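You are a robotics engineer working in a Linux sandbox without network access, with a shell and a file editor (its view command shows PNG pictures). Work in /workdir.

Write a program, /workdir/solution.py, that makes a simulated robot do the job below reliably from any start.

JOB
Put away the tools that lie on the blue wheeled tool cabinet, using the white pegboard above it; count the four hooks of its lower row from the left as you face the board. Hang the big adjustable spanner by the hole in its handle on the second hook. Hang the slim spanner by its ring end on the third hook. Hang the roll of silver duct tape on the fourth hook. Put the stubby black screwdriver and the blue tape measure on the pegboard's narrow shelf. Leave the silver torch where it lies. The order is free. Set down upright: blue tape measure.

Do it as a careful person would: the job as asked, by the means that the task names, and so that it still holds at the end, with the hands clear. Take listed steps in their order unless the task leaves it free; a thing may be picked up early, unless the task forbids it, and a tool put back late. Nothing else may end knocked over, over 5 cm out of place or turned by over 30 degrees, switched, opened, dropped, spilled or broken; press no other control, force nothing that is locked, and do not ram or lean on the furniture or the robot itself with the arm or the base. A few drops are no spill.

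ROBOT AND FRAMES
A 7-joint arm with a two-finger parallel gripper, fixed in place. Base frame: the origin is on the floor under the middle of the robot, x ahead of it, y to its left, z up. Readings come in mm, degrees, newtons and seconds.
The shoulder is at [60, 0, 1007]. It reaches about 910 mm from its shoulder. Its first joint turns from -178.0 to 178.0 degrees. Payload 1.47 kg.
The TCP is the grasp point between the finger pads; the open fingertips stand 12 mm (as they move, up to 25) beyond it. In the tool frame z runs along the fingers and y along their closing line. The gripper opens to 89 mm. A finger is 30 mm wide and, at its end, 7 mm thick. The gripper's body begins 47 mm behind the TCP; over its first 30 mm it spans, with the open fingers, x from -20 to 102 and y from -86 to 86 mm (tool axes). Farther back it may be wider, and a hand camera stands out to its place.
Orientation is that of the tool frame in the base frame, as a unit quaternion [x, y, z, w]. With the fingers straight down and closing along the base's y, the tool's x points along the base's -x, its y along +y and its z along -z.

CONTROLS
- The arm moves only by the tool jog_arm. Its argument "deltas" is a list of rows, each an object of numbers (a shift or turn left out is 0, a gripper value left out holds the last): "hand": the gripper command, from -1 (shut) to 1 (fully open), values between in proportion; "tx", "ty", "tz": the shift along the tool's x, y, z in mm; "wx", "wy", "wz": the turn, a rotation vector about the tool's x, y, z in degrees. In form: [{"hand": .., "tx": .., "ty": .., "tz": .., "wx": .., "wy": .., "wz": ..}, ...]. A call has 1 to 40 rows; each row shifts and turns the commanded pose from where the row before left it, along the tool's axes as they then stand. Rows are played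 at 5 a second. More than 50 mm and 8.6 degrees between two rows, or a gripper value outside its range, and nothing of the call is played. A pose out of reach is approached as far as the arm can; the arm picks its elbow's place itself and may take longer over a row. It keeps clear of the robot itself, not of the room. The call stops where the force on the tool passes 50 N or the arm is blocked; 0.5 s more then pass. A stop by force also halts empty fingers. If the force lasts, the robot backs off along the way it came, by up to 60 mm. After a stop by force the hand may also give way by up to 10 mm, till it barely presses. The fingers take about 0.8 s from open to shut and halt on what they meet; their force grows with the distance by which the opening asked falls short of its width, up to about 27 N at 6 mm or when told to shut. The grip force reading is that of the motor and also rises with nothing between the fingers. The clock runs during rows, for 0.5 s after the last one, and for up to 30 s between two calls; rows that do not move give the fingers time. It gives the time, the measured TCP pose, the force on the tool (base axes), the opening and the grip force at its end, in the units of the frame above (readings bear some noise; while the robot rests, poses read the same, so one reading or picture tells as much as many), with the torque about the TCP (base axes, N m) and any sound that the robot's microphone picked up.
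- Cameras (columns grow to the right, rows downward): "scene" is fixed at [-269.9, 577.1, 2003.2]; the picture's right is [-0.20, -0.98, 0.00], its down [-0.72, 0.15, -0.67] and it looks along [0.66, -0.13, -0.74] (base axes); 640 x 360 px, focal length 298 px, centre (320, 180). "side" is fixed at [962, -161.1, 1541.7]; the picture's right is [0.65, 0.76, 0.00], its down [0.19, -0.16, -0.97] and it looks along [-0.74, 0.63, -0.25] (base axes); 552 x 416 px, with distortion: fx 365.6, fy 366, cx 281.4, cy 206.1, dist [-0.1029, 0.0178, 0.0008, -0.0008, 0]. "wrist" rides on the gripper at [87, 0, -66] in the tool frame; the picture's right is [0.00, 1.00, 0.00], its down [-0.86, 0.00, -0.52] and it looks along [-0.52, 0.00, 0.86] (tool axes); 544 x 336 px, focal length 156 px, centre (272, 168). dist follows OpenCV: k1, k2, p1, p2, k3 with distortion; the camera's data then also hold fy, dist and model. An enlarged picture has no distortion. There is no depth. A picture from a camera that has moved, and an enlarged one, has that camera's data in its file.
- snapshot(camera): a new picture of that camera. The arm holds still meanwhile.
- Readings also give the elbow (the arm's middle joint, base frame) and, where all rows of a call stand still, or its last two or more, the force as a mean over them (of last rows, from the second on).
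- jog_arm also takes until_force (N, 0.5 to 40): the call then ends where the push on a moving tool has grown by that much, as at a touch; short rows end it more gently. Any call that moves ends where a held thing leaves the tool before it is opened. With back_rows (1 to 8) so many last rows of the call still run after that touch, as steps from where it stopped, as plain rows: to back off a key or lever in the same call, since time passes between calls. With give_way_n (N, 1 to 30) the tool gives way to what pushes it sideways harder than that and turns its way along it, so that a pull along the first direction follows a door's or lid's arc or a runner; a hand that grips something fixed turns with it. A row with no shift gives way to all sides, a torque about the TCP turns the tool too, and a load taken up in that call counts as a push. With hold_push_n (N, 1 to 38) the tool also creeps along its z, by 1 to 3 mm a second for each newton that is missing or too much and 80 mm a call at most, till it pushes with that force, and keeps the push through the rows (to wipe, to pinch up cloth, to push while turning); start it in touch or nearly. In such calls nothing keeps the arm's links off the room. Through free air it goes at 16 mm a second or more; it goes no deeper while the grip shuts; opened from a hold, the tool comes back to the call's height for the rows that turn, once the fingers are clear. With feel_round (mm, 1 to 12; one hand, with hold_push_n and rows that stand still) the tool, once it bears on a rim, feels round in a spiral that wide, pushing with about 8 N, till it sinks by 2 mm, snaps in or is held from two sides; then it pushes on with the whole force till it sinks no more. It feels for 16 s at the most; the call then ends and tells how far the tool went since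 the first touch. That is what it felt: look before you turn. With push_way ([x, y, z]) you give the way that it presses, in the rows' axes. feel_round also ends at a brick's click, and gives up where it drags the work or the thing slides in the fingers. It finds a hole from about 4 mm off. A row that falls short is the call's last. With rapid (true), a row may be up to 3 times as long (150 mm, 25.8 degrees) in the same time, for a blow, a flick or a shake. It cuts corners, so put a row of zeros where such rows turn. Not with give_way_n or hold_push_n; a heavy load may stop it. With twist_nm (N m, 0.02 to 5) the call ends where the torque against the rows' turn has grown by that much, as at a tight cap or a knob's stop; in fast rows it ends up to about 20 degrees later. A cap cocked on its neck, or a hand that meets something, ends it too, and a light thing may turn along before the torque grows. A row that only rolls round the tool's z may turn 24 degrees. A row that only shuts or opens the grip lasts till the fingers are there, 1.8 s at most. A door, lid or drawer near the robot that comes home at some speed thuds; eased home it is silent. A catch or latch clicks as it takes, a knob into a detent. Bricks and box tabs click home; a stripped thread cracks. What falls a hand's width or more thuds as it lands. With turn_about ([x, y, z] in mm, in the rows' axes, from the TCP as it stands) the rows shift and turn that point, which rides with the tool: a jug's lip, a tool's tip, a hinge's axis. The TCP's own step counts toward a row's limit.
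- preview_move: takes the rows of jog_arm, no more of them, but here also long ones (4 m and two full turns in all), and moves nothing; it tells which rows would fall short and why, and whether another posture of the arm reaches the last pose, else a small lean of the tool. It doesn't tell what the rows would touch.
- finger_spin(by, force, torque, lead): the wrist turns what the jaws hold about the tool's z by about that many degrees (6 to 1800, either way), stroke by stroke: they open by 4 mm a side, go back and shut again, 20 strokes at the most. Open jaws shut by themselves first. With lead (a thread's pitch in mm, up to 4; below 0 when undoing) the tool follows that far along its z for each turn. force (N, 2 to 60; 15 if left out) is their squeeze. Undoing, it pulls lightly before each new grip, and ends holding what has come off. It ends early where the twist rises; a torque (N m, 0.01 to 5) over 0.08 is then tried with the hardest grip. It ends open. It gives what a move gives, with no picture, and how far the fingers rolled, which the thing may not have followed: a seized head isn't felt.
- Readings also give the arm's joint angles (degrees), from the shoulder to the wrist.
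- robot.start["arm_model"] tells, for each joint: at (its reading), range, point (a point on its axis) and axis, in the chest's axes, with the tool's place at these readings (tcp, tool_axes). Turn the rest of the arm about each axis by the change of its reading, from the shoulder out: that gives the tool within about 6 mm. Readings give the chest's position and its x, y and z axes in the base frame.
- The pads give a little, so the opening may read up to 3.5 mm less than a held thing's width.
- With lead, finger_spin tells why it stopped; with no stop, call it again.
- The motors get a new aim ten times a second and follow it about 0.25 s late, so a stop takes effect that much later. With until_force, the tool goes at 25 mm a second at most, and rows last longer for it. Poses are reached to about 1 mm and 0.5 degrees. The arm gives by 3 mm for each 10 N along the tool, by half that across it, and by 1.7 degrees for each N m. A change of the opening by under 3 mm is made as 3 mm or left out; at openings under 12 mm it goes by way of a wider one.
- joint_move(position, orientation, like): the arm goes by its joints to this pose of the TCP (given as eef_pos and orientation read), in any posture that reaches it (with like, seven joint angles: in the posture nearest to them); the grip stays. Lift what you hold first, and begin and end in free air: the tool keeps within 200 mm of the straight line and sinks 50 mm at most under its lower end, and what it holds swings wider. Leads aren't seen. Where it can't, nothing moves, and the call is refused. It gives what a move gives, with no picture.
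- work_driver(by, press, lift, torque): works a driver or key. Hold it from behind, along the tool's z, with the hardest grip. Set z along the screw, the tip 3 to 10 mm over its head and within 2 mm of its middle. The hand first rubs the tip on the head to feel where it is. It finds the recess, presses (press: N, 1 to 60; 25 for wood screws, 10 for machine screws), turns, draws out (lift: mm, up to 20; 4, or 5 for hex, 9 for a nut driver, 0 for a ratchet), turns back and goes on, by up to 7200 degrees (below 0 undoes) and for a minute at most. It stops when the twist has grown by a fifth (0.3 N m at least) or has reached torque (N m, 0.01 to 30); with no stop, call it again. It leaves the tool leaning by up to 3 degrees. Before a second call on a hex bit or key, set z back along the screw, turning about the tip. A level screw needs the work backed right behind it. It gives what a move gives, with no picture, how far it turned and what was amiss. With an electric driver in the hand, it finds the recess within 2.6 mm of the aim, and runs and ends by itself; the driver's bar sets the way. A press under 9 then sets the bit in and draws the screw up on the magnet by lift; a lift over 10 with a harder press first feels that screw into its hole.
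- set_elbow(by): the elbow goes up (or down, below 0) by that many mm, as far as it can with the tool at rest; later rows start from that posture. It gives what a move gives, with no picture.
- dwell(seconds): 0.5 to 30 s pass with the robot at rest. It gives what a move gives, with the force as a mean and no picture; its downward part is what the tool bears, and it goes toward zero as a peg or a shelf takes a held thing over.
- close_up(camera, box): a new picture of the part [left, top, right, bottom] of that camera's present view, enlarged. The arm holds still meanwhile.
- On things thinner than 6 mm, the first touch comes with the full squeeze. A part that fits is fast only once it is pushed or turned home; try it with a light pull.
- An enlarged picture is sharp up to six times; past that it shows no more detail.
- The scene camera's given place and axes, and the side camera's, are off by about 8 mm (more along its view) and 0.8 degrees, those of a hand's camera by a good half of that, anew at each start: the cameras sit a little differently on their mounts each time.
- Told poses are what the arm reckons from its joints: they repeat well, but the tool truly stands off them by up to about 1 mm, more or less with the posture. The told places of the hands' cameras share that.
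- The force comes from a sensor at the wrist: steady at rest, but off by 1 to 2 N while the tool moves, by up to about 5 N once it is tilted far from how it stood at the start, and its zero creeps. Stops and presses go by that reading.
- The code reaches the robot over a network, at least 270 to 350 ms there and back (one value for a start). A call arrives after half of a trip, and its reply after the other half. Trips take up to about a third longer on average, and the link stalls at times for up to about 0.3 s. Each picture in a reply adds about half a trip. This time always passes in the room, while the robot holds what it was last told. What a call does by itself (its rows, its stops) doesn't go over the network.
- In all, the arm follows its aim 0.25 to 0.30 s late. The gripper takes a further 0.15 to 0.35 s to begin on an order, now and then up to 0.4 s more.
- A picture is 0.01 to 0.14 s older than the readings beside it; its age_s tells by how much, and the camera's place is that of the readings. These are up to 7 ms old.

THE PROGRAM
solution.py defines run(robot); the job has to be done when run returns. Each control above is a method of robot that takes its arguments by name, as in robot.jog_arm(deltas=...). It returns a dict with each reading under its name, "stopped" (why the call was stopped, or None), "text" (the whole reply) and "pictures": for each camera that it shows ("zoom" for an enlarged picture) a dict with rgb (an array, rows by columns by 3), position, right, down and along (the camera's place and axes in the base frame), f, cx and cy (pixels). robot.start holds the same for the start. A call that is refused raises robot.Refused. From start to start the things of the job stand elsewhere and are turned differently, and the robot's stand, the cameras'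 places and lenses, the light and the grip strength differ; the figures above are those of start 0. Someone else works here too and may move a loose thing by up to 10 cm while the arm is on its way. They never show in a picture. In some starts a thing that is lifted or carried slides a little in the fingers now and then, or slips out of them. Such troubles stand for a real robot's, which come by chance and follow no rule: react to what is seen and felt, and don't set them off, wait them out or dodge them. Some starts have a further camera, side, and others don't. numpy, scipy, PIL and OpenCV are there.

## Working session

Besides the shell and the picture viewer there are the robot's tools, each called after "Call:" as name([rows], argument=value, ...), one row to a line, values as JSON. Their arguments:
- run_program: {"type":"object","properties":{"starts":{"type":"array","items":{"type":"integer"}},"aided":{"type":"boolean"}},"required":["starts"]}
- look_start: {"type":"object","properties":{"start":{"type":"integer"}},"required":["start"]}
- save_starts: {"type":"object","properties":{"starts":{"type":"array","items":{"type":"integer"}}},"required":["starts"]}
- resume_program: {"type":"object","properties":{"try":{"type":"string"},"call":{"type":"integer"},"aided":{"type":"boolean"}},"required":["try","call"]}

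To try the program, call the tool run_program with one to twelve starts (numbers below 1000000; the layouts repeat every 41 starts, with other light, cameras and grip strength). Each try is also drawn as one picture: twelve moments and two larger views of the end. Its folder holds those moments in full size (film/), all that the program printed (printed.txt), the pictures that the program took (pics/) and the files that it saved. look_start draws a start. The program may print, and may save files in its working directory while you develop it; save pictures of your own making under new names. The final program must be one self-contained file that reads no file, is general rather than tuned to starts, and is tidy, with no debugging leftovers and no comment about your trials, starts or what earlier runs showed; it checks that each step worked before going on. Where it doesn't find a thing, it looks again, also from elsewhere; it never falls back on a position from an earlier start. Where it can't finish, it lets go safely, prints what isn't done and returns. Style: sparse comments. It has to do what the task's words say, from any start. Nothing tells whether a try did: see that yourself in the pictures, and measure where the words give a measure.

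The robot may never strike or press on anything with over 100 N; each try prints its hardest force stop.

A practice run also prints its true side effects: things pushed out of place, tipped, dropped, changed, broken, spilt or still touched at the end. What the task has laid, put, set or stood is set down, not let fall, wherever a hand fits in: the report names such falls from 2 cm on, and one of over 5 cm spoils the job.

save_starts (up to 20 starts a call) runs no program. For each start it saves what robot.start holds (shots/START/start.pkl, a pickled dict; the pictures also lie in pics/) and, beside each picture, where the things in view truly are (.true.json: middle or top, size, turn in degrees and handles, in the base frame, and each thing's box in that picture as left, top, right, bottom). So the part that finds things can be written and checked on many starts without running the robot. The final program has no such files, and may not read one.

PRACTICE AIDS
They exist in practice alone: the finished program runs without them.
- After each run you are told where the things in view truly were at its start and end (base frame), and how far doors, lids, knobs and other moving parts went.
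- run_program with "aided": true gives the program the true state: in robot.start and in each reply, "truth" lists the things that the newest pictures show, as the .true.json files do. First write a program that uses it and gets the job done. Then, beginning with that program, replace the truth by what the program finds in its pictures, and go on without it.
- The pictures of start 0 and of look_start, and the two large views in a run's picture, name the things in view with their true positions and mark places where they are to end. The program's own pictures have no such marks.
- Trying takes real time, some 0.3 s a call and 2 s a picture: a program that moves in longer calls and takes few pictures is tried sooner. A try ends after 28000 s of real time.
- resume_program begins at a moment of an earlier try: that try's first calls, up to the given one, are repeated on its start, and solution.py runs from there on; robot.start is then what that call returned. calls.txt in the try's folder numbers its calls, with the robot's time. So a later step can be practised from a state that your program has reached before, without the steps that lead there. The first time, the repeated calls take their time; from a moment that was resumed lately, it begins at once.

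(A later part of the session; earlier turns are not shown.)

Call:
run_program(starts=[40,215,222,223,226,229,231,234,238,239,240,242])

```text
start 40: the program ran to its end; ended at 1229 s after 486 calls; force stops 0; side effects: none; picture: runs/032_start40/film.png
truly, at the start (base frame, mm): stubby screwdriver middle [448.0, -134.0, 976.0], turned -119.0 degrees; pegboard shelf top [727.0, 100.0, 1228.0], turned -90.0 degrees; tape measure middle [744.0, 199.0, 993.0], turned -143.0 degrees; adjustable spanner middle [522.0, 30.0, 968.0], turned -180.0 degrees; bottom second pegboard hook top [726.0, 214.0, 1423.0], turned -90.0 degrees; spanner middle [466.0, 181.0, 964.0], turned -151.0 degrees; bottom third pegboard hook top [726.0, -14.0, 1423.0], turned -90.0 degrees; duct tape middle [620.0, 340.0, 984.0], turned 107.0 degrees; bottom right pegboard hook top [719.0, -268.0, 1423.0], turned -90.0 degrees; top tool cabinet drawer middle [454.0, 100.0, 872.0], slid to 15.5 (shut 0.0, open 375.0)
truly, at the end (base frame, mm): stubby screwdriver middle [717.0, 314.0, 1248.0], turned 160.0 degrees; pegboard shelf top [727.0, 100.0, 1228.0], turned -90.0 degrees; tape measure middle [728.0, 100.0, 1261.0], turned 179.0 degrees; adjustable spanner middle [690.0, 215.0, 1330.0], turned 180.0 degrees; bottom second pegboard hook top [726.0, 214.0, 1423.0], turned -90.0 degrees; spanner middle [720.0, -14.0, 1341.0], turned -179.0 degrees; bottom third pegboard hook top [726.0, -14.0, 1423.0], turned -90.0 degrees; duct tape middle [725.0, -268.0, 1387.0], turned 89.0 degrees; bottom right pegboard hook top [719.0, -268.0, 1423.0], turned -90.0 degrees; wire brush middle [751.0, -91.0, 1497.0], turned 0.0 degrees; masking tape middle [752.0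, 87.0, 1589.0], turned 79.0 degrees; torch middle [692.0, -170.0, 982.0], turned 0.0 degrees
truly, parts that move: top tool cabinet drawer slides from 0 (shut) to 375 (open) mm: 15.5 at the start, 15.5 to 15.5 on the way, 15.5 at the end; second tool cabinet drawer slides from 0 (shut) to 375 (open) mm: 0 at the start, 0 to 0 on the way, 0 at the end; third tool cabinet drawer slides from 0 (shut) to 375 (open) mm: 0 at the start, 0 to 0 on the way, 0 at the end; fourth tool cabinet drawer slides from 0 (shut) to 375 (open) mm: 0 at the start, 0 to 0 on the way, 0 at the end
screwdriver: it slipped out of the fingers
screwdriver: it slipped out of the fingers
slim spanner: the hand met something on its way down
slim spanner: the hand met something on its way down
slim spanner: the hand met something on its way down
slim spanner: the hand met something on its way down
slim spanner: the hand met something on its way down
slim spanner: the hand met something on its way down
slim spanner: the hand met something on its way down
slim spanner: the hand met something on its way down
slim spanner: the hand met something on its way down
slim spanner: it slipped out of the fingers
slim spanner: it slipped out of the fingers
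All five tools are put away.

start 215: the program ran to its end; ended at 429 s after 177 calls; force stops 0; side effects: none; picture: runs/032_start215/film.png
truly, at the start (base frame, mm): stubby screwdriver middle [431.0, -227.0, 976.0], turned -9.0 degrees; pegboard shelf top [727.0, 50.0, 1228.0], turned -90.0 degrees; tape measure middle [720.0, 311.0, 993.0], turned -94.0 degrees; adjustable spanner middle [472.0, 0.0, 968.0], turned -1.0 degrees; bottom second pegboard hook top [726.0, 164.0, 1423.0], turned -90.0 degrees; spanner middle [450.0, 148.0, 964.0], turned 135.0 degrees; bottom third pegboard hook top [726.0, -64.0, 1423.0], turned -90.0 degrees; duct tape middle [606.0, 295.0, 984.0], turned -10.0 degrees; bottom right pegboard hook top [719.0, -318.0, 1423.0], turned -90.0 degrees; top tool cabinet drawer middle [454.0, 50.0, 872.0], slid to 15.3 (shut 0.0, open 375.0); torch middle [670.0, -170.0, 982.0], turned 0.0 degrees; wire brush middle [751.0, -141.0, 1497.0], turned 0.0 degrees
truly, at the end (base frame, mm): stubby screwdriver middle [734.0, 53.0, 1244.0], turned 38.0 degrees; pegboard shelf top [727.0, 50.0, 1228.0], turned -90.0 degrees; tape measure middle [728.0, 255.0, 1261.0], turned -160.0 degrees; adjustable spanner middle [690.0, 165.0, 1330.0], turned -178.0 degrees; bottom second pegboard hook top [726.0, 164.0, 1423.0], turned -90.0 degrees; spanner middle [720.0, -64.0, 1341.0], turned -179.0 degrees; bottom third pegboard hook top [726.0, -64.0, 1423.0], turned -90.0 degrees; duct tape middle [722.0, -317.0, 1387.0], turned -81.0 degrees; bottom right pegboard hook top [719.0, -318.0, 1423.0], turned -90.0 degrees; wire brush middle [751.0, -141.0, 1497.0], turned 0.0 degrees; masking tape middle [752.0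, 37.0, 1589.0], turned 79.0 degrees; torch middle [670.0, -170.0, 982.0], turned 0.0 degrees
truly, parts that move: top tool cabinet drawer slides from 0 (shut) to 375 (open) mm: 15.3 at the start, 15.3 to 15.3 on the way, 15.3 at the end
All five tools are put away.

start 222: the program ran to its end; ended at 398 s after 158 calls; force stops 0; side effects: none; picture: runs/032_start222/film.png
truly, at the start (base frame, mm): stubby screwdriver middle [523.0, 461.0, 976.0], turned -10.0 degrees; pegboard shelf top [479.0, 620.0, 1228.0], turned -45.0 degrees; tape measure middle [229.0, 725.0, 993.0], turned 124.0 degrees; adjustable spanner middle [340.0, 438.0, 968.0], turned -135.0 degrees; bottom second pegboard hook top [397.0, 700.0, 1423.0], turned -45.0 degrees; spanner middle [241.0, 508.0, 964.0], turned -135.0 degrees; bottom third pegboard hook top [559.0, 538.0, 1423.0], turned -45.0 degrees; duct tape middle [139.0, 598.0, 984.0], turned 77.0 degrees; bottom right pegboard hook top [734.0, 354.0, 1423.0], turned -45.0 degrees
truly, at the end (base frame, mm): stubby screwdriver middle [482.0, 626.0, 1244.0], turned 84.0 degrees; pegboard shelf top [479.0, 620.0, 1228.0], turned -45.0 degrees; tape measure middle [337.0, 768.0, 1261.0], turned 85.0 degrees; adjustable spanner middle [370.0, 675.0, 1330.0], turned -135.0 degrees; bottom second pegboard hook top [397.0, 700.0, 1423.0], turned -45.0 degrees; spanner middle [554.0, 534.0, 1341.0], turned -130.0 degrees; bottom third pegboard hook top [559.0, 538.0, 1423.0], turned -45.0 degrees; duct tape middle [734.0, 355.0, 1387.0], turned -34.0 degrees; bottom right pegboard hook top [734.0, 354.0, 1423.0], turned -45.0 degrees; wire brush middle [630.0, 502.0, 1497.0], turned 45.0 degrees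; masking tape middle [505.0, 628.0, 1589.0], turned 124.0 degrees; torch middle [602.0, 416.0, 982.0], turned 45.0 degrees
truly, parts that move: top tool cabinet drawer slides from 0 (shut) to 375 (open) mm: 0 at the start, 0 to 0 on the way, 0 at the end; second tool cabinet drawer slides from 0 (shut) to 375 (open) mm: 0 at the start, 0 to 0 on the way, 0 at the end; third tool cabinet drawer slides from 0 (shut) to 375 (open) mm: 0 at the start, 0 to 0 on the way, 0 at the end; fourth tool cabinet drawer slides from 0 (shut) to 375 (open) mm: 0 at the start, 0 to 0 on the way, 0 at the end
All five tools are put away.

start 223: the program ran to its end; ended at 452 s after 176 calls; force stops 0; side effects: none; picture: runs/032_start223/film.png
truly, at the start (base frame, mm): stubby screwdriver middle [373.0, -375.0, 976.0], turned 85.0 degrees; pegboard shelf top [691.0, -337.0, 1228.0], turned -135.0 degrees; tape measure middle [608.0, -216.0, 993.0], turned -133.0 degrees; adjustable spanner middle [499.0, -245.0, 968.0], turned 135.0 degrees; bottom second pegboard hook top [771.0, -256.0, 1423.0], turned -135.0 degrees; spanner middle [544.0, -106.0, 964.0], turned 105.0 degrees; bottom third pegboard hook top [609.0, -417.0, 1423.0], turned -135.0 degrees; duct tape middle [844.0, -177.0, 984.0], turned 154.0 degrees; bottom right pegboard hook top [425.0, -592.0, 1423.0], turned -135.0 degrees; top tool cabinet drawer middle [509.0, -155.0, 872.0], slid to 0.0 (shut 0.0, open 375.0)
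truly, at the end (base frame, mm): stubby screwdriver middle [691.0, -340.0, 1244.0], turned -167.0 degrees; pegboard shelf top [691.0, -337.0, 1228.0], turned -135.0 degrees; tape measure middle [836.0, -194.0, 1261.0], turned 175.0 degrees; adjustable spanner middle [746.0, -228.0, 1330.0], turned 135.0 degrees; bottom second pegboard hook top [771.0, -256.0, 1423.0], turned -135.0 degrees; spanner middle [604.0, -412.0, 1341.0], turned 135.0 degrees; bottom third pegboard hook top [609.0, -417.0, 1423.0], turned -135.0 degrees; duct tape middle [427.0, -594.0, 1388.0], turned -135.0 degrees; bottom right pegboard hook top [425.0, -592.0, 1423.0], turned -135.0 degrees; wire brush middle [573.0, -489.0, 1497.0], turned -45.0 degrees; masking tape middle [699.0, -364.0, 1589.0], turned 34.0 degrees; torch middle [478.0, -506.0, 982.0], turned -45.0 degrees
truly, parts that move: top tool cabinet drawer slides from 0 (shut) to 375 (open) mm: 0 at the start, 0 to 0 on the way, 0 at the end; second tool cabinet drawer slides from 0 (shut) to 375 (open) mm: 0 at the start, 0 to 0 on the way, 0 at the end; third tool cabinet drawer slides from 0 (shut) to 375 (open) mm: 0 at the start, 0 to 0 on the way, 0 at the end; fourth tool cabinet drawer slides from 0 (shut) to 375 (open) mm: 0 at the start, 0 to 0 on the way, 0 at the end
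All five tools are put away.

start 226: the program ran to its end; ended at 411 s after 181 calls; force stops 0; side effects: none; picture: runs/032_start226/film.png
truly, at the start (base frame, mm): stubby screwdriver middle [261.0, -327.0, 976.0], turned 166.0 degrees; pegboard shelf top [691.0, -337.0, 1228.0], turned -135.0 degrees; tape measure middle [780.0, -205.0, 993.0], turned 157.0 degrees; adjustable spanner middle [489.0, -206.0, 968.0], turned -81.0 degrees; bottom second pegboard hook top [771.0, -256.0, 1423.0], turned -135.0 degrees; spanner middle [580.0, -98.0, 964.0], turned 135.0 degrees; bottom third pegboard hook top [609.0, -417.0, 1423.0], turned -135.0 degrees; duct tape middle [679.0, 59.0, 984.0], turned 142.0 degrees; bottom right pegboard hook top [425.0, -592.0, 1423.0], turned -135.0 degrees; top tool cabinet drawer middle [509.0, -155.0, 872.0], slid to 0.0 (shut 0.0, open 375.0)
truly, at the end (base frame, mm): stubby screwdriver middle [688.0, -336.0, 1244.0], turned -168.0 degrees; pegboard shelf top [691.0, -337.0, 1228.0], turned -135.0 degrees; tape measure middle [838.0, -195.0, 1261.0], turned 174.0 degrees; adjustable spanner middle [745.0, -230.0, 1330.0], turned 136.0 degrees; bottom second pegboard hook top [771.0, -256.0, 1423.0], turned -135.0 degrees; spanner middle [605.0, -414.0, 1341.0], turned 152.0 degrees; bottom third pegboard hook top [609.0, -417.0, 1423.0], turned -135.0 degrees; duct tape middle [425.0, -592.0, 1388.0], turned 47.0 degrees; bottom right pegboard hook top [425.0, -592.0, 1423.0], turned -135.0 degrees; wire brush middle [573.0, -489.0, 1497.0], turned -45.0 degrees; masking tape middle [699.0, -364.0, 1589.0], turned 34.0 degrees; torch middle [489.0, -459.0, 982.0], turned -45.0 degrees
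truly, parts that move: top tool cabinet drawer slides from 0 (shut) to 375 (open) mm: 0 at the start, 0 to 0 on the way, 0 at the end; second tool cabinet drawer slides from 0 (shut) to 375 (open) mm: 0 at the start, 0 to 0 on the way, 0 at the end; third tool cabinet drawer slides from 0 (shut) to 375 (open) mm: 0 at the start, 0 to 0 on the way, 0 at the end; fourth tool cabinet drawer slides from 0 (shut) to 375 (open) mm: 0 at the start, 0 to 0 on the way, 0 at the end
adjustable spanner: it slipped out of the fingers
All five tools are put away.

start 229: the program ran to its end; ended at 574 s after 219 calls; force stops 0; side effects: none; picture: runs/032_start229/film.png
truly, at the start (base frame, mm): stubby screwdriver middle [409.0, 267.0, 976.0], turned 141.0 degrees; pegboard shelf top [479.0, 620.0, 1228.0], turned -45.0 degrees; tape measure middle [506.0, 610.0, 993.0], turned -137.0 degrees; adjustable spanner middle [351.0, 427.0, 968.0], turned -135.0 degrees; bottom second pegboard hook top [397.0, 700.0, 1423.0], turned -45.0 degrees; spanner middle [270.0, 512.0, 964.0], turned -99.0 degrees; bottom third pegboard hook top [559.0, 538.0, 1423.0], turned -45.0 degrees; duct tape middle [338.0, 742.0, 984.0], turned 18.0 degrees; bottom right pegboard hook top [734.0, 354.0, 1423.0], turned -45.0 degrees
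truly, at the end (base frame, mm): stubby screwdriver middle [482.0, 628.0, 1244.0], turned 83.0 degrees; pegboard shelf top [479.0, 620.0, 1228.0], turned -45.0 degrees; tape measure middle [336.0, 767.0, 1261.0], turned -95.0 degrees; adjustable spanner middle [370.0, 675.0, 1330.0], turned -137.0 degrees; bottom second pegboard hook top [397.0, 700.0, 1423.0], turned -45.0 degrees; spanner middle [554.0, 534.0, 1341.0], turned -129.0 degrees; bottom third pegboard hook top [559.0, 538.0, 1423.0], turned -45.0 degrees; duct tape middle [735.0, 356.0, 1388.0], turned -43.0 degrees; bottom right pegboard hook top [734.0, 354.0, 1423.0], turned -45.0 degrees; wire brush middle [630.0, 502.0, 1497.0], turned 45.0 degrees; masking tape middle [505.0, 628.0, 1589.0], turned 124.0 degrees; torch middle [612.0, 406.0, 982.0], turned 45.0 degrees
truly, parts that move: top tool cabinet drawer slides from 0 (shut) to 375 (open) mm: 0 at the start, 0 to 0 on the way, 0 at the end; second tool cabinet drawer slides from 0 (shut) to 375 (open) mm: 0 at the start, 0 to 0 on the way, 0 at the end; third tool cabinet drawer slides from 0 (shut) to 375 (open) mm: 0 at the start, 0 to 0 on the way, 0 at the end; fourth tool cabinet drawer slides from 0 (shut) to 375 (open) mm: 0 at the start, 0 to 0 on the way, 0 at the end
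tape measure: there is no room for the arm
tape measure: there is no room for the arm
adjustable spanner: it is not between the fingers
All five tools are put away.

start 231: the program ran to its end; ended at 674 s after 265 calls; force stops 0; side effects: none; picture: runs/032_start231/film.png
truly, at the start (base frame, mm): stubby screwdriver middle [617.0, 3.0, 976.0], turned -18.0 degrees; pegboard shelf top [827.0, 150.0, 1228.0], turned -90.0 degrees; tape measure middle [538.0, 350.0, 993.0], turned 40.0 degrees; adjustable spanner middle [600.0, 125.0, 968.0], turned 180.0 degrees; bottom second pegboard hook top [826.0, 264.0, 1423.0], turned -90.0 degrees; spanner middle [612.0, 238.0, 964.0], turned 28.0 degrees; bottom third pegboard hook top [826.0, 36.0, 1423.0], turned -90.0 degrees; duct tape middle [689.0, 418.0, 984.0], turned 14.0 degrees; bottom right pegboard hook top [819.0, -218.0, 1423.0], turned -90.0 degrees; top tool cabinet drawer middle [569.0, 150.0, 872.0], slid to 0.0 (shut 0.0, open 375.0)
truly, at the end (base frame, mm): stubby screwdriver middle [829.0, 157.0, 1238.0], turned 45.0 degrees; pegboard shelf top [827.0, 150.0, 1228.0], turned -90.0 degrees; tape measure middle [828.0, -54.0, 1261.0], turned 179.0 degrees; adjustable spanner middle [786.0, 267.0, 1329.0], turned 179.0 degrees; bottom second pegboard hook top [826.0, 264.0, 1423.0], turned -90.0 degrees; spanner middle [820.0, 35.0, 1341.0], turned -158.0 degrees; bottom third pegboard hook top [826.0, 36.0, 1423.0], turned -90.0 degrees; duct tape middle [823.0, -219.0, 1388.0], turned -91.0 degrees; bottom right pegboard hook top [819.0, -218.0, 1423.0], turned -90.0 degrees; wire brush middle [851.0, -40.0, 1497.0], turned 0.0 degrees; masking tape middle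 [852.0, 137.0, 1589.0], turned 79.0 degrees; torch middle [770.0, -75.0, 982.0], turned 0.0 degrees
truly, parts that move: top tool cabinet drawer slides from 0 (shut) to 375 (open) mm: 0 at the start, 0 to 0 on the way, 0 at the end; second tool cabinet drawer slides from 0 (shut) to 375 (open) mm: 0 at the start, 0 to 0 on the way, 0 at the end; third tool cabinet drawer slides from 0 (shut) to 375 (open) mm: 0 at the start, 0 to 0 on the way, 0 at the end; fourth tool cabinet drawer slides from 0 (shut) to 375 (open) mm: 0 at the start, 0 to 0 on the way, 0 at the end
screwdriver: it slipped out of the fingers
adjustable spanner: the hook does not hold it
adjustable spanner: it cannot go there as it is held
slim spanner: it slipped out of the fingers
All five tools are put away.

start 234: the program ran to its end; ended at 489 s after 182 calls; force stops 0; side effects: none; picture: runs/032_start234/film.png
truly, at the start (base frame, mm): stubby screwdriver middle [647.0, -71.0, 976.0], turned 131.0 degrees; pegboard shelf top [827.0, 150.0, 1228.0], turned -90.0 degrees; tape measure middle [747.0, 203.0, 993.0], turned -70.0 degrees; adjustable spanner middle [626.0, 80.0, 968.0], turned 180.0 degrees; bottom second pegboard hook top [826.0, 264.0, 1423.0], turned -90.0 degrees; spanner middle [606.0, 200.0, 964.0], turned 180.0 degrees; bottom third pegboard hook top [826.0, 36.0, 1423.0], turned -90.0 degrees; duct tape middle [580.0, 323.0, 984.0], turned 78.0 degrees; bottom right pegboard hook top [819.0, -218.0, 1423.0], turned -90.0 degrees; top tool cabinet drawer middle [569.0, 150.0, 872.0], slid to 0.0 (shut 0.0, open 375.0)
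truly, at the end (base frame, mm): stubby screwdriver middle [831.0, 145.0, 1244.0], turned -141.0 degrees; pegboard shelf top [827.0, 150.0, 1228.0], turned -90.0 degrees; tape measure middle [828.0, -54.0, 1261.0], turned -180.0 degrees; adjustable spanner middle [790.0, 266.0, 1330.0], turned 179.0 degrees; bottom second pegboard hook top [826.0, 264.0, 1423.0], turned -90.0 degrees; spanner middle [820.0, 35.0, 1341.0], turned -171.0 degrees; bottom third pegboard hook top [826.0, 36.0, 1423.0], turned -90.0 degrees; duct tape middle [826.0, -218.0, 1387.0], turned 87.0 degrees; bottom right pegboard hook top [819.0, -218.0, 1423.0], turned -90.0 degrees; wire brush middle [851.0, -40.0, 1497.0], turned 0.0 degrees; masking tape middle [852.0, 137.0, 1589.0], turned 79.0 degrees; torch middle [796.0, -120.0, 982.0], turned 0.0 degrees
truly, parts that move: top tool cabinet drawer slides from 0 (shut) to 375 (open) mm: 0 at the start, 0 to 0 on the way, 0 at the end; second tool cabinet drawer slides from 0 (shut) to 375 (open) mm: 0 at the start, 0 to 0 on the way, 0 at the end; third tool cabinet drawer slides from 0 (shut) to 375 (open) mm: 0 at the start, 0 to 0 on the way, 0 at the end; fourth tool cabinet drawer slides from 0 (shut) to 375 (open) mm: 0 at the start, 0 to 0 on the way, 0 at the end
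slim spanner: it is not between the fingers
All five tools are put away.

start 238: the program ran to its end; ended at 541 s after 210 calls; force stops 0; side effects: none; picture: runs/032_start238/film.png
truly, at the start (base frame, mm): stubby screwdriver middle [538.0, 220.0, 976.0], turned 161.0 degrees; pegboard shelf top [479.0, 549.0, 1228.0], turned -45.0 degrees; tape measure middle [442.0, 571.0, 993.0], turned 61.0 degrees; adjustable spanner middle [383.0, 354.0, 968.0], turned -135.0 degrees; bottom second pegboard hook top [397.0, 629.0, 1423.0], turned -45.0 degrees; spanner middle [245.0, 380.0, 964.0], turned 83.0 degrees; bottom third pegboard hook top [559.0, 468.0, 1423.0], turned -45.0 degrees; duct tape middle [118.0, 532.0, 984.0], turned -135.0 degrees; bottom right pegboard hook top [734.0, 283.0, 1423.0], turned -45.0 degrees
truly, at the end (base frame, mm): stubby screwdriver middle [480.0, 553.0, 1244.0], turned 179.0 degrees; pegboard shelf top [479.0, 549.0, 1228.0], turned -45.0 degrees; tape measure middle [334.0, 701.0, 1261.0], turned 75.0 degrees; adjustable spanner middle [368.0, 603.0, 1329.0], turned -138.0 degrees; bottom second pegboard hook top [397.0, 629.0, 1423.0], turned -45.0 degrees; spanner middle [551.0, 460.0, 1341.0], turned -130.0 degrees; bottom third pegboard hook top [559.0, 468.0, 1423.0], turned -45.0 degrees; duct tape middle [734.0, 284.0, 1387.0], turned 136.0 degrees; bottom right pegboard hook top [734.0, 283.0, 1423.0], turned -45.0 degrees; wire brush middle [630.0, 432.0, 1497.0], turned 45.0 degrees; masking tape middle [505.0, 558.0, 1589.0], turned 124.0 degrees; torch middle [644.0, 333.0, 982.0], turned 45.0 degrees
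truly, parts that move: top tool cabinet drawer slides from 0 (shut) to 375 (open) mm: 0 at the start, 0 to 0 on the way, 0 at the end; second tool cabinet drawer slides from 0 (shut) to 375 (open) mm: 0 at the start, 0 to 0 on the way, 0 at the end; third tool cabinet drawer slides from 0 (shut) to 375 (open) mm: 0 at the start, 0 to 0 on the way, 0 at the end; fourth tool cabinet drawer slides from 0 (shut) to 375 (open) mm: 0 at the start, 0 to 0 on the way, 0 at the end
tape measure: it slipped out of the fingers
adjustable spanner: it slipped out of the fingers
adjustable spanner: the hand met something on its way down
All five tools are put away.

start 239: the program ran to its end; ended at 594 s after 255 calls; force stops 0; side effects: none; picture: runs/032_start239/film.png
truly, at the start (base frame, mm): stubby screwdriver middle [303.0, -450.0, 976.0], turned -18.0 degrees; pegboard shelf top [549.0, -479.0, 1228.0], turned -135.0 degrees; tape measure middle [614.0, -451.0, 993.0], turned 75.0 degrees; adjustable spanner middle [365.0, -342.0, 968.0], turned 135.0 degrees; bottom second pegboard hook top [629.0, -397.0, 1423.0], turned -135.0 degrees; spanner middle [400.0, -223.0, 964.0], turned -56.0 degrees; bottom third pegboard hook top [468.0, -559.0, 1423.0], turned -135.0 degrees; duct tape middle [678.0, -233.0, 984.0], turned 23.0 degrees; bottom right pegboard hook top [283.0, -734.0, 1423.0], turned -135.0 degrees
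truly, at the end (base frame, mm): stubby screwdriver middle [557.0, -479.0, 1244.0], turned -9.0 degrees; pegboard shelf top [549.0, -479.0, 1228.0], turned -135.0 degrees; tape measure middle [696.0, -333.0, 1261.0], turned 165.0 degrees; adjustable spanner middle [604.0, -371.0, 1330.0], turned 133.0 degrees; bottom second pegboard hook top [629.0, -397.0, 1423.0], turned -135.0 degrees; spanner middle [457.0, -548.0, 1341.0], turned 144.0 degrees; bottom third pegboard hook top [468.0, -559.0, 1423.0], turned -135.0 degrees; duct tape middle [283.0, -732.0, 1388.0], turned 40.0 degrees; bottom right pegboard hook top [283.0, -734.0, 1423.0], turned -135.0 degrees; wire brush middle [432.0, -630.0, 1497.0], turned -45.0 degrees; masking tape middle [558.0, -505.0, 1589.0], turned 34.0 degrees; torch middle [344.0, -604.0, 982.0], turned -45.0 degrees
truly, parts that move: top tool cabinet drawer slides from 0 (shut) to 375 (open) mm: 0 at the start, 0 to 0 on the way, 0 at the end; second tool cabinet drawer slides from 0 (shut) to 375 (open) mm: 0 at the start, 0 to 0 on the way, 0 at the end; third tool cabinet drawer slides from 0 (shut) to 375 (open) mm: 0 at the start, 0 to 0 on the way, 0 at the end; fourth tool cabinet drawer slides from 0 (shut) to 375 (open) mm: 0 at the start, 0 to 0 on the way, 0 at the end
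duct tape: it slipped out of the fingers
slim spanner: it slipped out of the fingers
slim spanner: it slipped out of the fingers
slim spanner: it slipped out of the fingers
slim spanner: it slipped out of the fingers
All five tools are put away.

start 240: the program ran to its end; ended at 573 s after 216 calls; force stops 0; side effects: none; picture: runs/032_start240/film.png
truly, at the start (base frame, mm): stubby screwdriver middle [682.0, -7.0, 976.0], turned 12.0 degrees; pegboard shelf top [727.0, 100.0, 1228.0], turned -90.0 degrees; tape measure middle [728.0, 120.0, 993.0], turned -89.0 degrees; adjustable spanner middle [500.0, 79.0, 968.0], turned -180.0 degrees; bottom second pegboard hook top [726.0, 214.0, 1423.0], turned -90.0 degrees; spanner middle [439.0, 199.0, 964.0], turned -42.0 degrees; bottom third pegboard hook top [726.0, -14.0, 1423.0], turned -90.0 degrees; duct tape middle [645.0, 353.0, 984.0], turned -76.0 degrees; bottom right pegboard hook top [719.0, -268.0, 1423.0], turned -90.0 degrees; spanner middle [399.0, 24.0, 856.0], turned -98.0 degrees; top tool cabinet drawer middle [454.0, 100.0, 872.0], slid to 15.5 (shut 0.0, open 375.0); spanner middle [408.0, 256.0, 856.0], turned -75.0 degrees
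truly, at the end (base frame, mm): stubby screwdriver middle [732.0, 103.0, 1244.0], turned 38.0 degrees; pegboard shelf top [727.0, 100.0, 1228.0], turned -90.0 degrees; tape measure middle [729.0, 304.0, 1261.0], turned -150.0 degrees; adjustable spanner middle [689.0, 216.0, 1330.0], turned 180.0 degrees; bottom second pegboard hook top [726.0, 214.0, 1423.0], turned -90.0 degrees; spanner middle [714.0, -16.0, 1341.0], turned -149.0 degrees; bottom third pegboard hook top [726.0, -14.0, 1423.0], turned -90.0 degrees; duct tape middle [724.0, -268.0, 1387.0], turned -104.0 degrees; bottom right pegboard hook top [719.0, -268.0, 1423.0], turned -90.0 degrees; wire brush middle [751.0, -91.0, 1497.0], turned 0.0 degrees; masking tape middle [752.0, 87.0, 1589.0], turned 79.0 degrees; torch middle [670.0, -121.0, 982.0], turned 0.0 degrees
truly, parts that move: top tool cabinet drawer slides from 0 (shut) to 375 (open) mm: 15.5 at the start, 15.5 to 15.5 on the way, 15.5 at the end; second tool cabinet drawer slides from 0 (shut) to 375 (open) mm: 0 at the start, 0 to 0 on the way, 0 at the end; third tool cabinet drawer slides from 0 (shut) to 375 (open) mm: 0 at the start, 0 to 0 on the way, 0 at the end; fourth tool cabinet drawer slides from 0 (shut) to 375 (open) mm: 0 at the start, 0 to 0 on the way, 0 at the end
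slim spanner: it slipped out of the fingers
slim spanner: it slipped out of the fingers
All five tools are put away.

start 242: the program ran to its end; ended at 596 s after 240 calls; force stops 0; side effects: none; picture: runs/032_start242/film.png
truly, at the start (base frame, mm): stubby screwdriver middle [431.0, -397.0, 976.0], turned -139.0 degrees; pegboard shelf top [620.0, -408.0, 1228.0], turned -135.0 degrees; tape measure middle [630.0, -209.0, 993.0], turned -171.0 degrees; adjustable spanner middle [407.0, -245.0, 968.0], turned 10.0 degrees; bottom second pegboard hook top [700.0, -326.0, 1423.0], turned -135.0 degrees; spanner middle [503.0, -139.0, 964.0], turned 144.0 degrees; bottom third pegboard hook top [538.0, -488.0, 1423.0], turned -135.0 degrees; duct tape middle [586.0, 8.0, 984.0], turned 60.0 degrees; bottom right pegboard hook top [354.0, -663.0, 1423.0], turned -135.0 degrees; top tool cabinet drawer middle [438.0, -226.0, 872.0], slid to 0.0 (shut 0.0, open 375.0)
truly, at the end (base frame, mm): stubby screwdriver middle [618.0, -405.0, 1244.0], turned -166.0 degrees; pegboard shelf top [620.0, -408.0, 1228.0], turned -135.0 degrees; tape measure middle [767.0, -263.0, 1261.0], turned 145.0 degrees; adjustable spanner middle [675.0, -299.0, 1330.0], turned 132.0 degrees; bottom second pegboard hook top [700.0, -326.0, 1423.0], turned -135.0 degrees; spanner middle [539.0, -489.0, 1341.0], turned -53.0 degrees; bottom third pegboard hook top [538.0, -488.0, 1423.0], turned -135.0 degrees; duct tape middle [356.0, -666.0, 1387.0], turned -134.0 degrees; bottom right pegboard hook top [354.0, -663.0, 1423.0], turned -135.0 degrees; wire brush middle [502.0, -560.0, 1497.0], turned -45.0 degrees; masking tape middle [628.0, -434.0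, 1589.0], turned 34.0 degrees; torch middle [419.0, -529.0, 982.0], turned -45.0 degrees
truly, parts that move: top tool cabinet drawer slides from 0 (shut) to 375 (open) mm: 0 at the start, 0 to 0 on the way, 0 at the end
tape measure: it slipped out of the fingers
duct tape: it is not where it was seen
slim spanner: it slipped out of the fingers
slim spanner: there is no room for the arm
slim spanner: it slipped out of the fingers
All five tools are put away.
```

```bash
cd /workdir; md5sum solution.py; wc -l solution.py; ls runs | tail -15; ls runs/032_start40; cat runs/032_start40/printed.txt
```

```text
6ebce80565ffd7d10b0ef5c2fb3a0ea6  solution.py
1903 solution.py
030_start192
031_start138
031_start183
032_start215
032_start222
032_start223
032_start226
032_start229
032_start231
032_start234
032_start238
032_start239
032_start240
032_start242
032_start40
calls.txt
film
film.png
pics
printed.txt
solution.py
screwdriver: it slipped out of the fingers
screwdriver: it slipped out of the fingers
slim spanner: the hand met something on its way down
slim spanner: the hand met something on its way down
slim spanner: the hand met something on its way down
slim spanner: the hand met something on its way down
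slim spanner: the hand met something on its way down
slim spanner: the hand met something on its way down
slim spanner: the hand met something on its way down
slim spanner: the hand met something on its way down
slim spanner: the hand met something on its way down
slim spanner: it slipped out of the fingers
slim spanner: it slipped out of the fingers
All five tools are put away.
```

View /workdir/runs/032_start40/film.png

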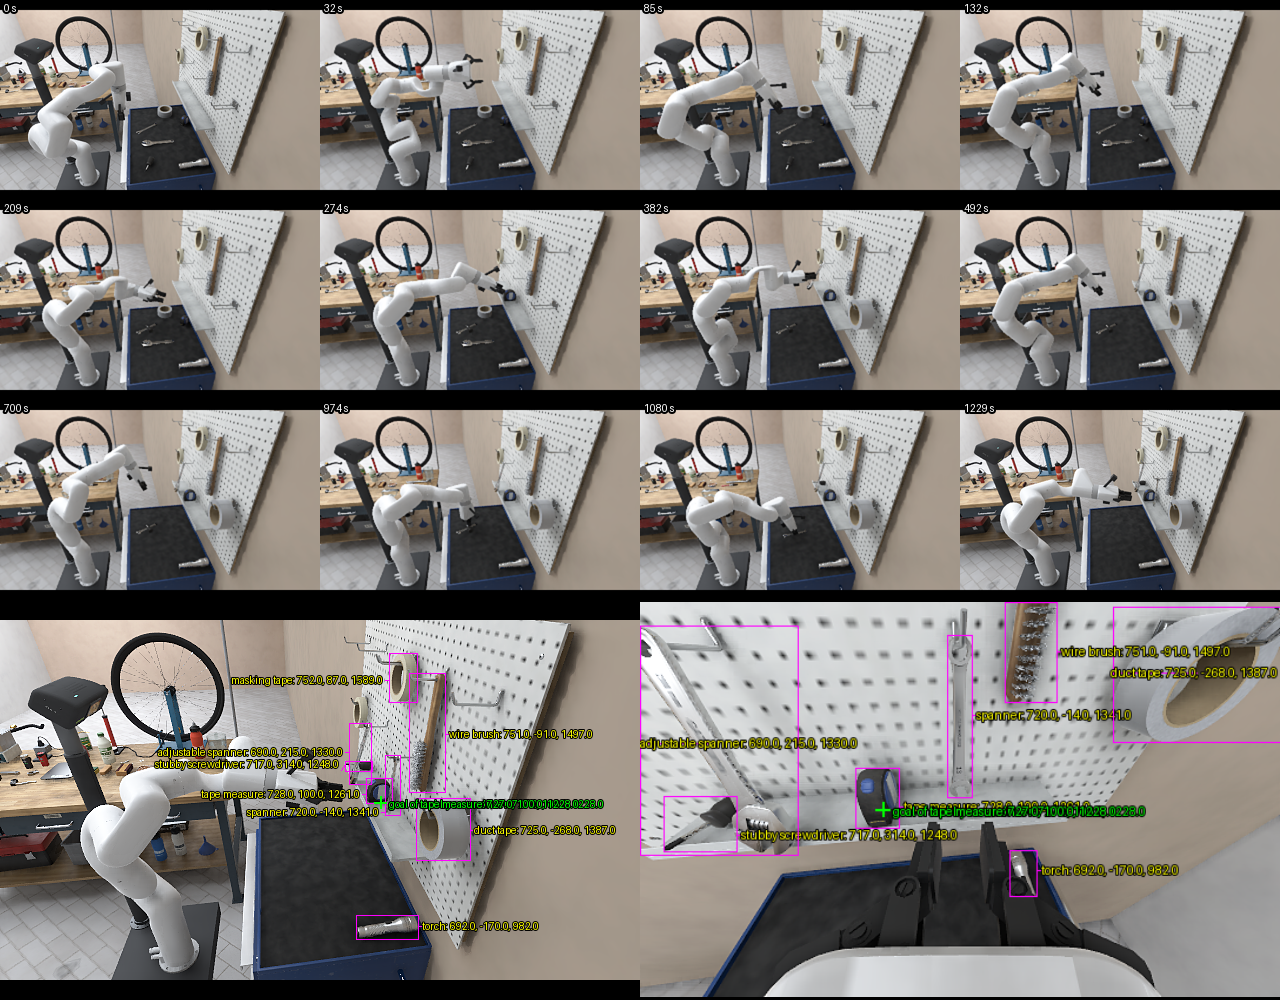

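```bash
cd /workdir; ls runs/032_start40/film runs/032_start40/pics | head -150; wc -l runs/032_start40/calls.txt; sed -n 1,60p runs/032_start40/calls.txt | cut -c1-200
```

```text
runs/032_start40/film:
00_0s.png
01_32s.png
02_85s.png
03_132s.png
04_209s.png
05_274s.png
06_382s.png
07_492s.png
08_700s.png
09_974s.png
10_1080s.png
11_1229s.png

runs/032_start40/pics:
000_scene.json
000_scene.png
000_side.json
000_side.png
000_wrist.json
000_wrist.png
001_scene.json
001_scene.png
003_wrist.json
003_wrist.png
008_wrist.json
008_wrist.png
011_wrist.json
011_wrist.png
014_wrist.json
014_wrist.png
023_wrist.json
023_wrist.png
025_wrist.json
025_wrist.png
030_zoom.json
030_zoom.png
031_zoom.json
031_zoom.png
033_zoom.json
033_zoom.png
035_zoom.json
035_zoom.png
036_zoom.json
036_zoom.png
037_zoom.json
037_zoom.png
043_zoom.json
043_zoom.png
044_wrist.json
044_wrist.png
047_zoom.json
047_zoom.png
056_zoom.json
056_zoom.png
057_zoom.json
057_zoom.png
058_zoom.json
058_zoom.png
061_zoom.json
061_zoom.png
062_zoom.json
062_zoom.png
063_zoom.json
063_zoom.png
067_zoom.json
067_zoom.png
070_zoom.json
070_zoom.png
077_zoom.json
077_zoom.png
078_zoom.json
078_zoom.png
079_zoom.json
079_zoom.png
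082_zoom.json
082_zoom.png
083_zoom.json
083_zoom.png
084_zoom.json
084_zoom.png
087_zoom.json
087_zoom.png
088_zoom.json
088_zoom.png
089_zoom.json
089_zoom.png
091_zoom.json
091_zoom.png
092_zoom.json
092_zoom.png
093_zoom.json
093_zoom.png
097_zoom.json
097_zoom.png
100_zoom.json
100_zoom.png
102_zoom.json
102_zoom.png
107_zoom.json
107_zoom.png
108_wrist.json
108_wrist.png
111_zoom.json
111_zoom.png
119_zoom.json
119_zoom.png
126_zoom.json
126_zoom.png
132_zoom.json
132_zoom.png
133_wrist.json
133_wrist.png
136_zoom.json
136_zoom.png
144_zoom.json
144_zoom.png
152_zoom.json
152_zoom.png
156_zoom.json
156_zoom.png
157_wrist.json
157_wrist.png
160_wrist.json
160_wrist.png
162_zoom.json
162_zoom.png
166_zoom.json
166_zoom.png
186_zoom.json
186_zoom.png
191_zoom.json
191_zoom.png
192_wrist.json
192_wrist.png
196_zoom.json
196_zoom.png
197_zoom.json
197_zoom.png
198_zoom.json
198_zoom.png
201_zoom.json
201_zoom.png
202_zoom.json
202_zoom.png
203_zoom.json
203_zoom.png
205_zoom.json
205_zoom.png
206_zoom.json
486 runs/032_start40/calls.txt
1 0.2 s snapshot
2 4.3 s jog_arm
3 4.7 s snapshot
4 8.9 s jog_arm
5 12.3 s jog_arm
6 13.6 s jog_arm
7 14.0 s snapshot
8 17.1 s jog_arm
9 17.5 s snapshot
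10 20.8 s jog_arm
11 21.1 s snapshot
12 26.3 s jog_arm
13 27.5 s set_elbow
14 31.8 s jog_arm
15 34.5 s set_elbow
16 37.1 s jog_arm
17 37.5 s snapshot
18 40.9 s jog_arm
19 41.2 s snapshot
20 47.2 s jog_arm
21 50.6 s jog_arm
22 51.8 s jog_arm
23 52.1 s close_up
24 52.7 s close_up
25 53.3 s close_up
26 56.2 s jog_arm
27 56.5 s close_up
28 57.1 s close_up
29 57.6 s close_up
30 85.5 s jog_arm
31 89.8 s jog_arm
32 91.5 s set_elbow
33 92.0 s close_up
34 92.6 s snapshot
35 97.9 s jog_arm
36 98.3 s close_up
37 101.0 s jog_arm
38 104.0 s jog_arm
39 108.2 s jog_arm
40 110.9 s jog_arm
41 112.8 s jog_arm
42 115.3 s jog_arm
43 115.7 s close_up
44 116.3 s close_up
45 116.8 s close_up
46 119.8 s jog_arm
47 120.2 s close_up
48 120.8 s close_up
49 121.3 s close_up
50 131.5 s jog_arm
51 135.8 s jog_arm
52 136.2 s close_up
53 142.1 s jog_arm
54 142.5 s close_up
55 144.6 s jog_arm
56 147.8 s jog_arm
57 151.6 s jog_arm
58 153.6 s jog_arm
59 156.5 s jog_arm
60 156.9 s close_up
```

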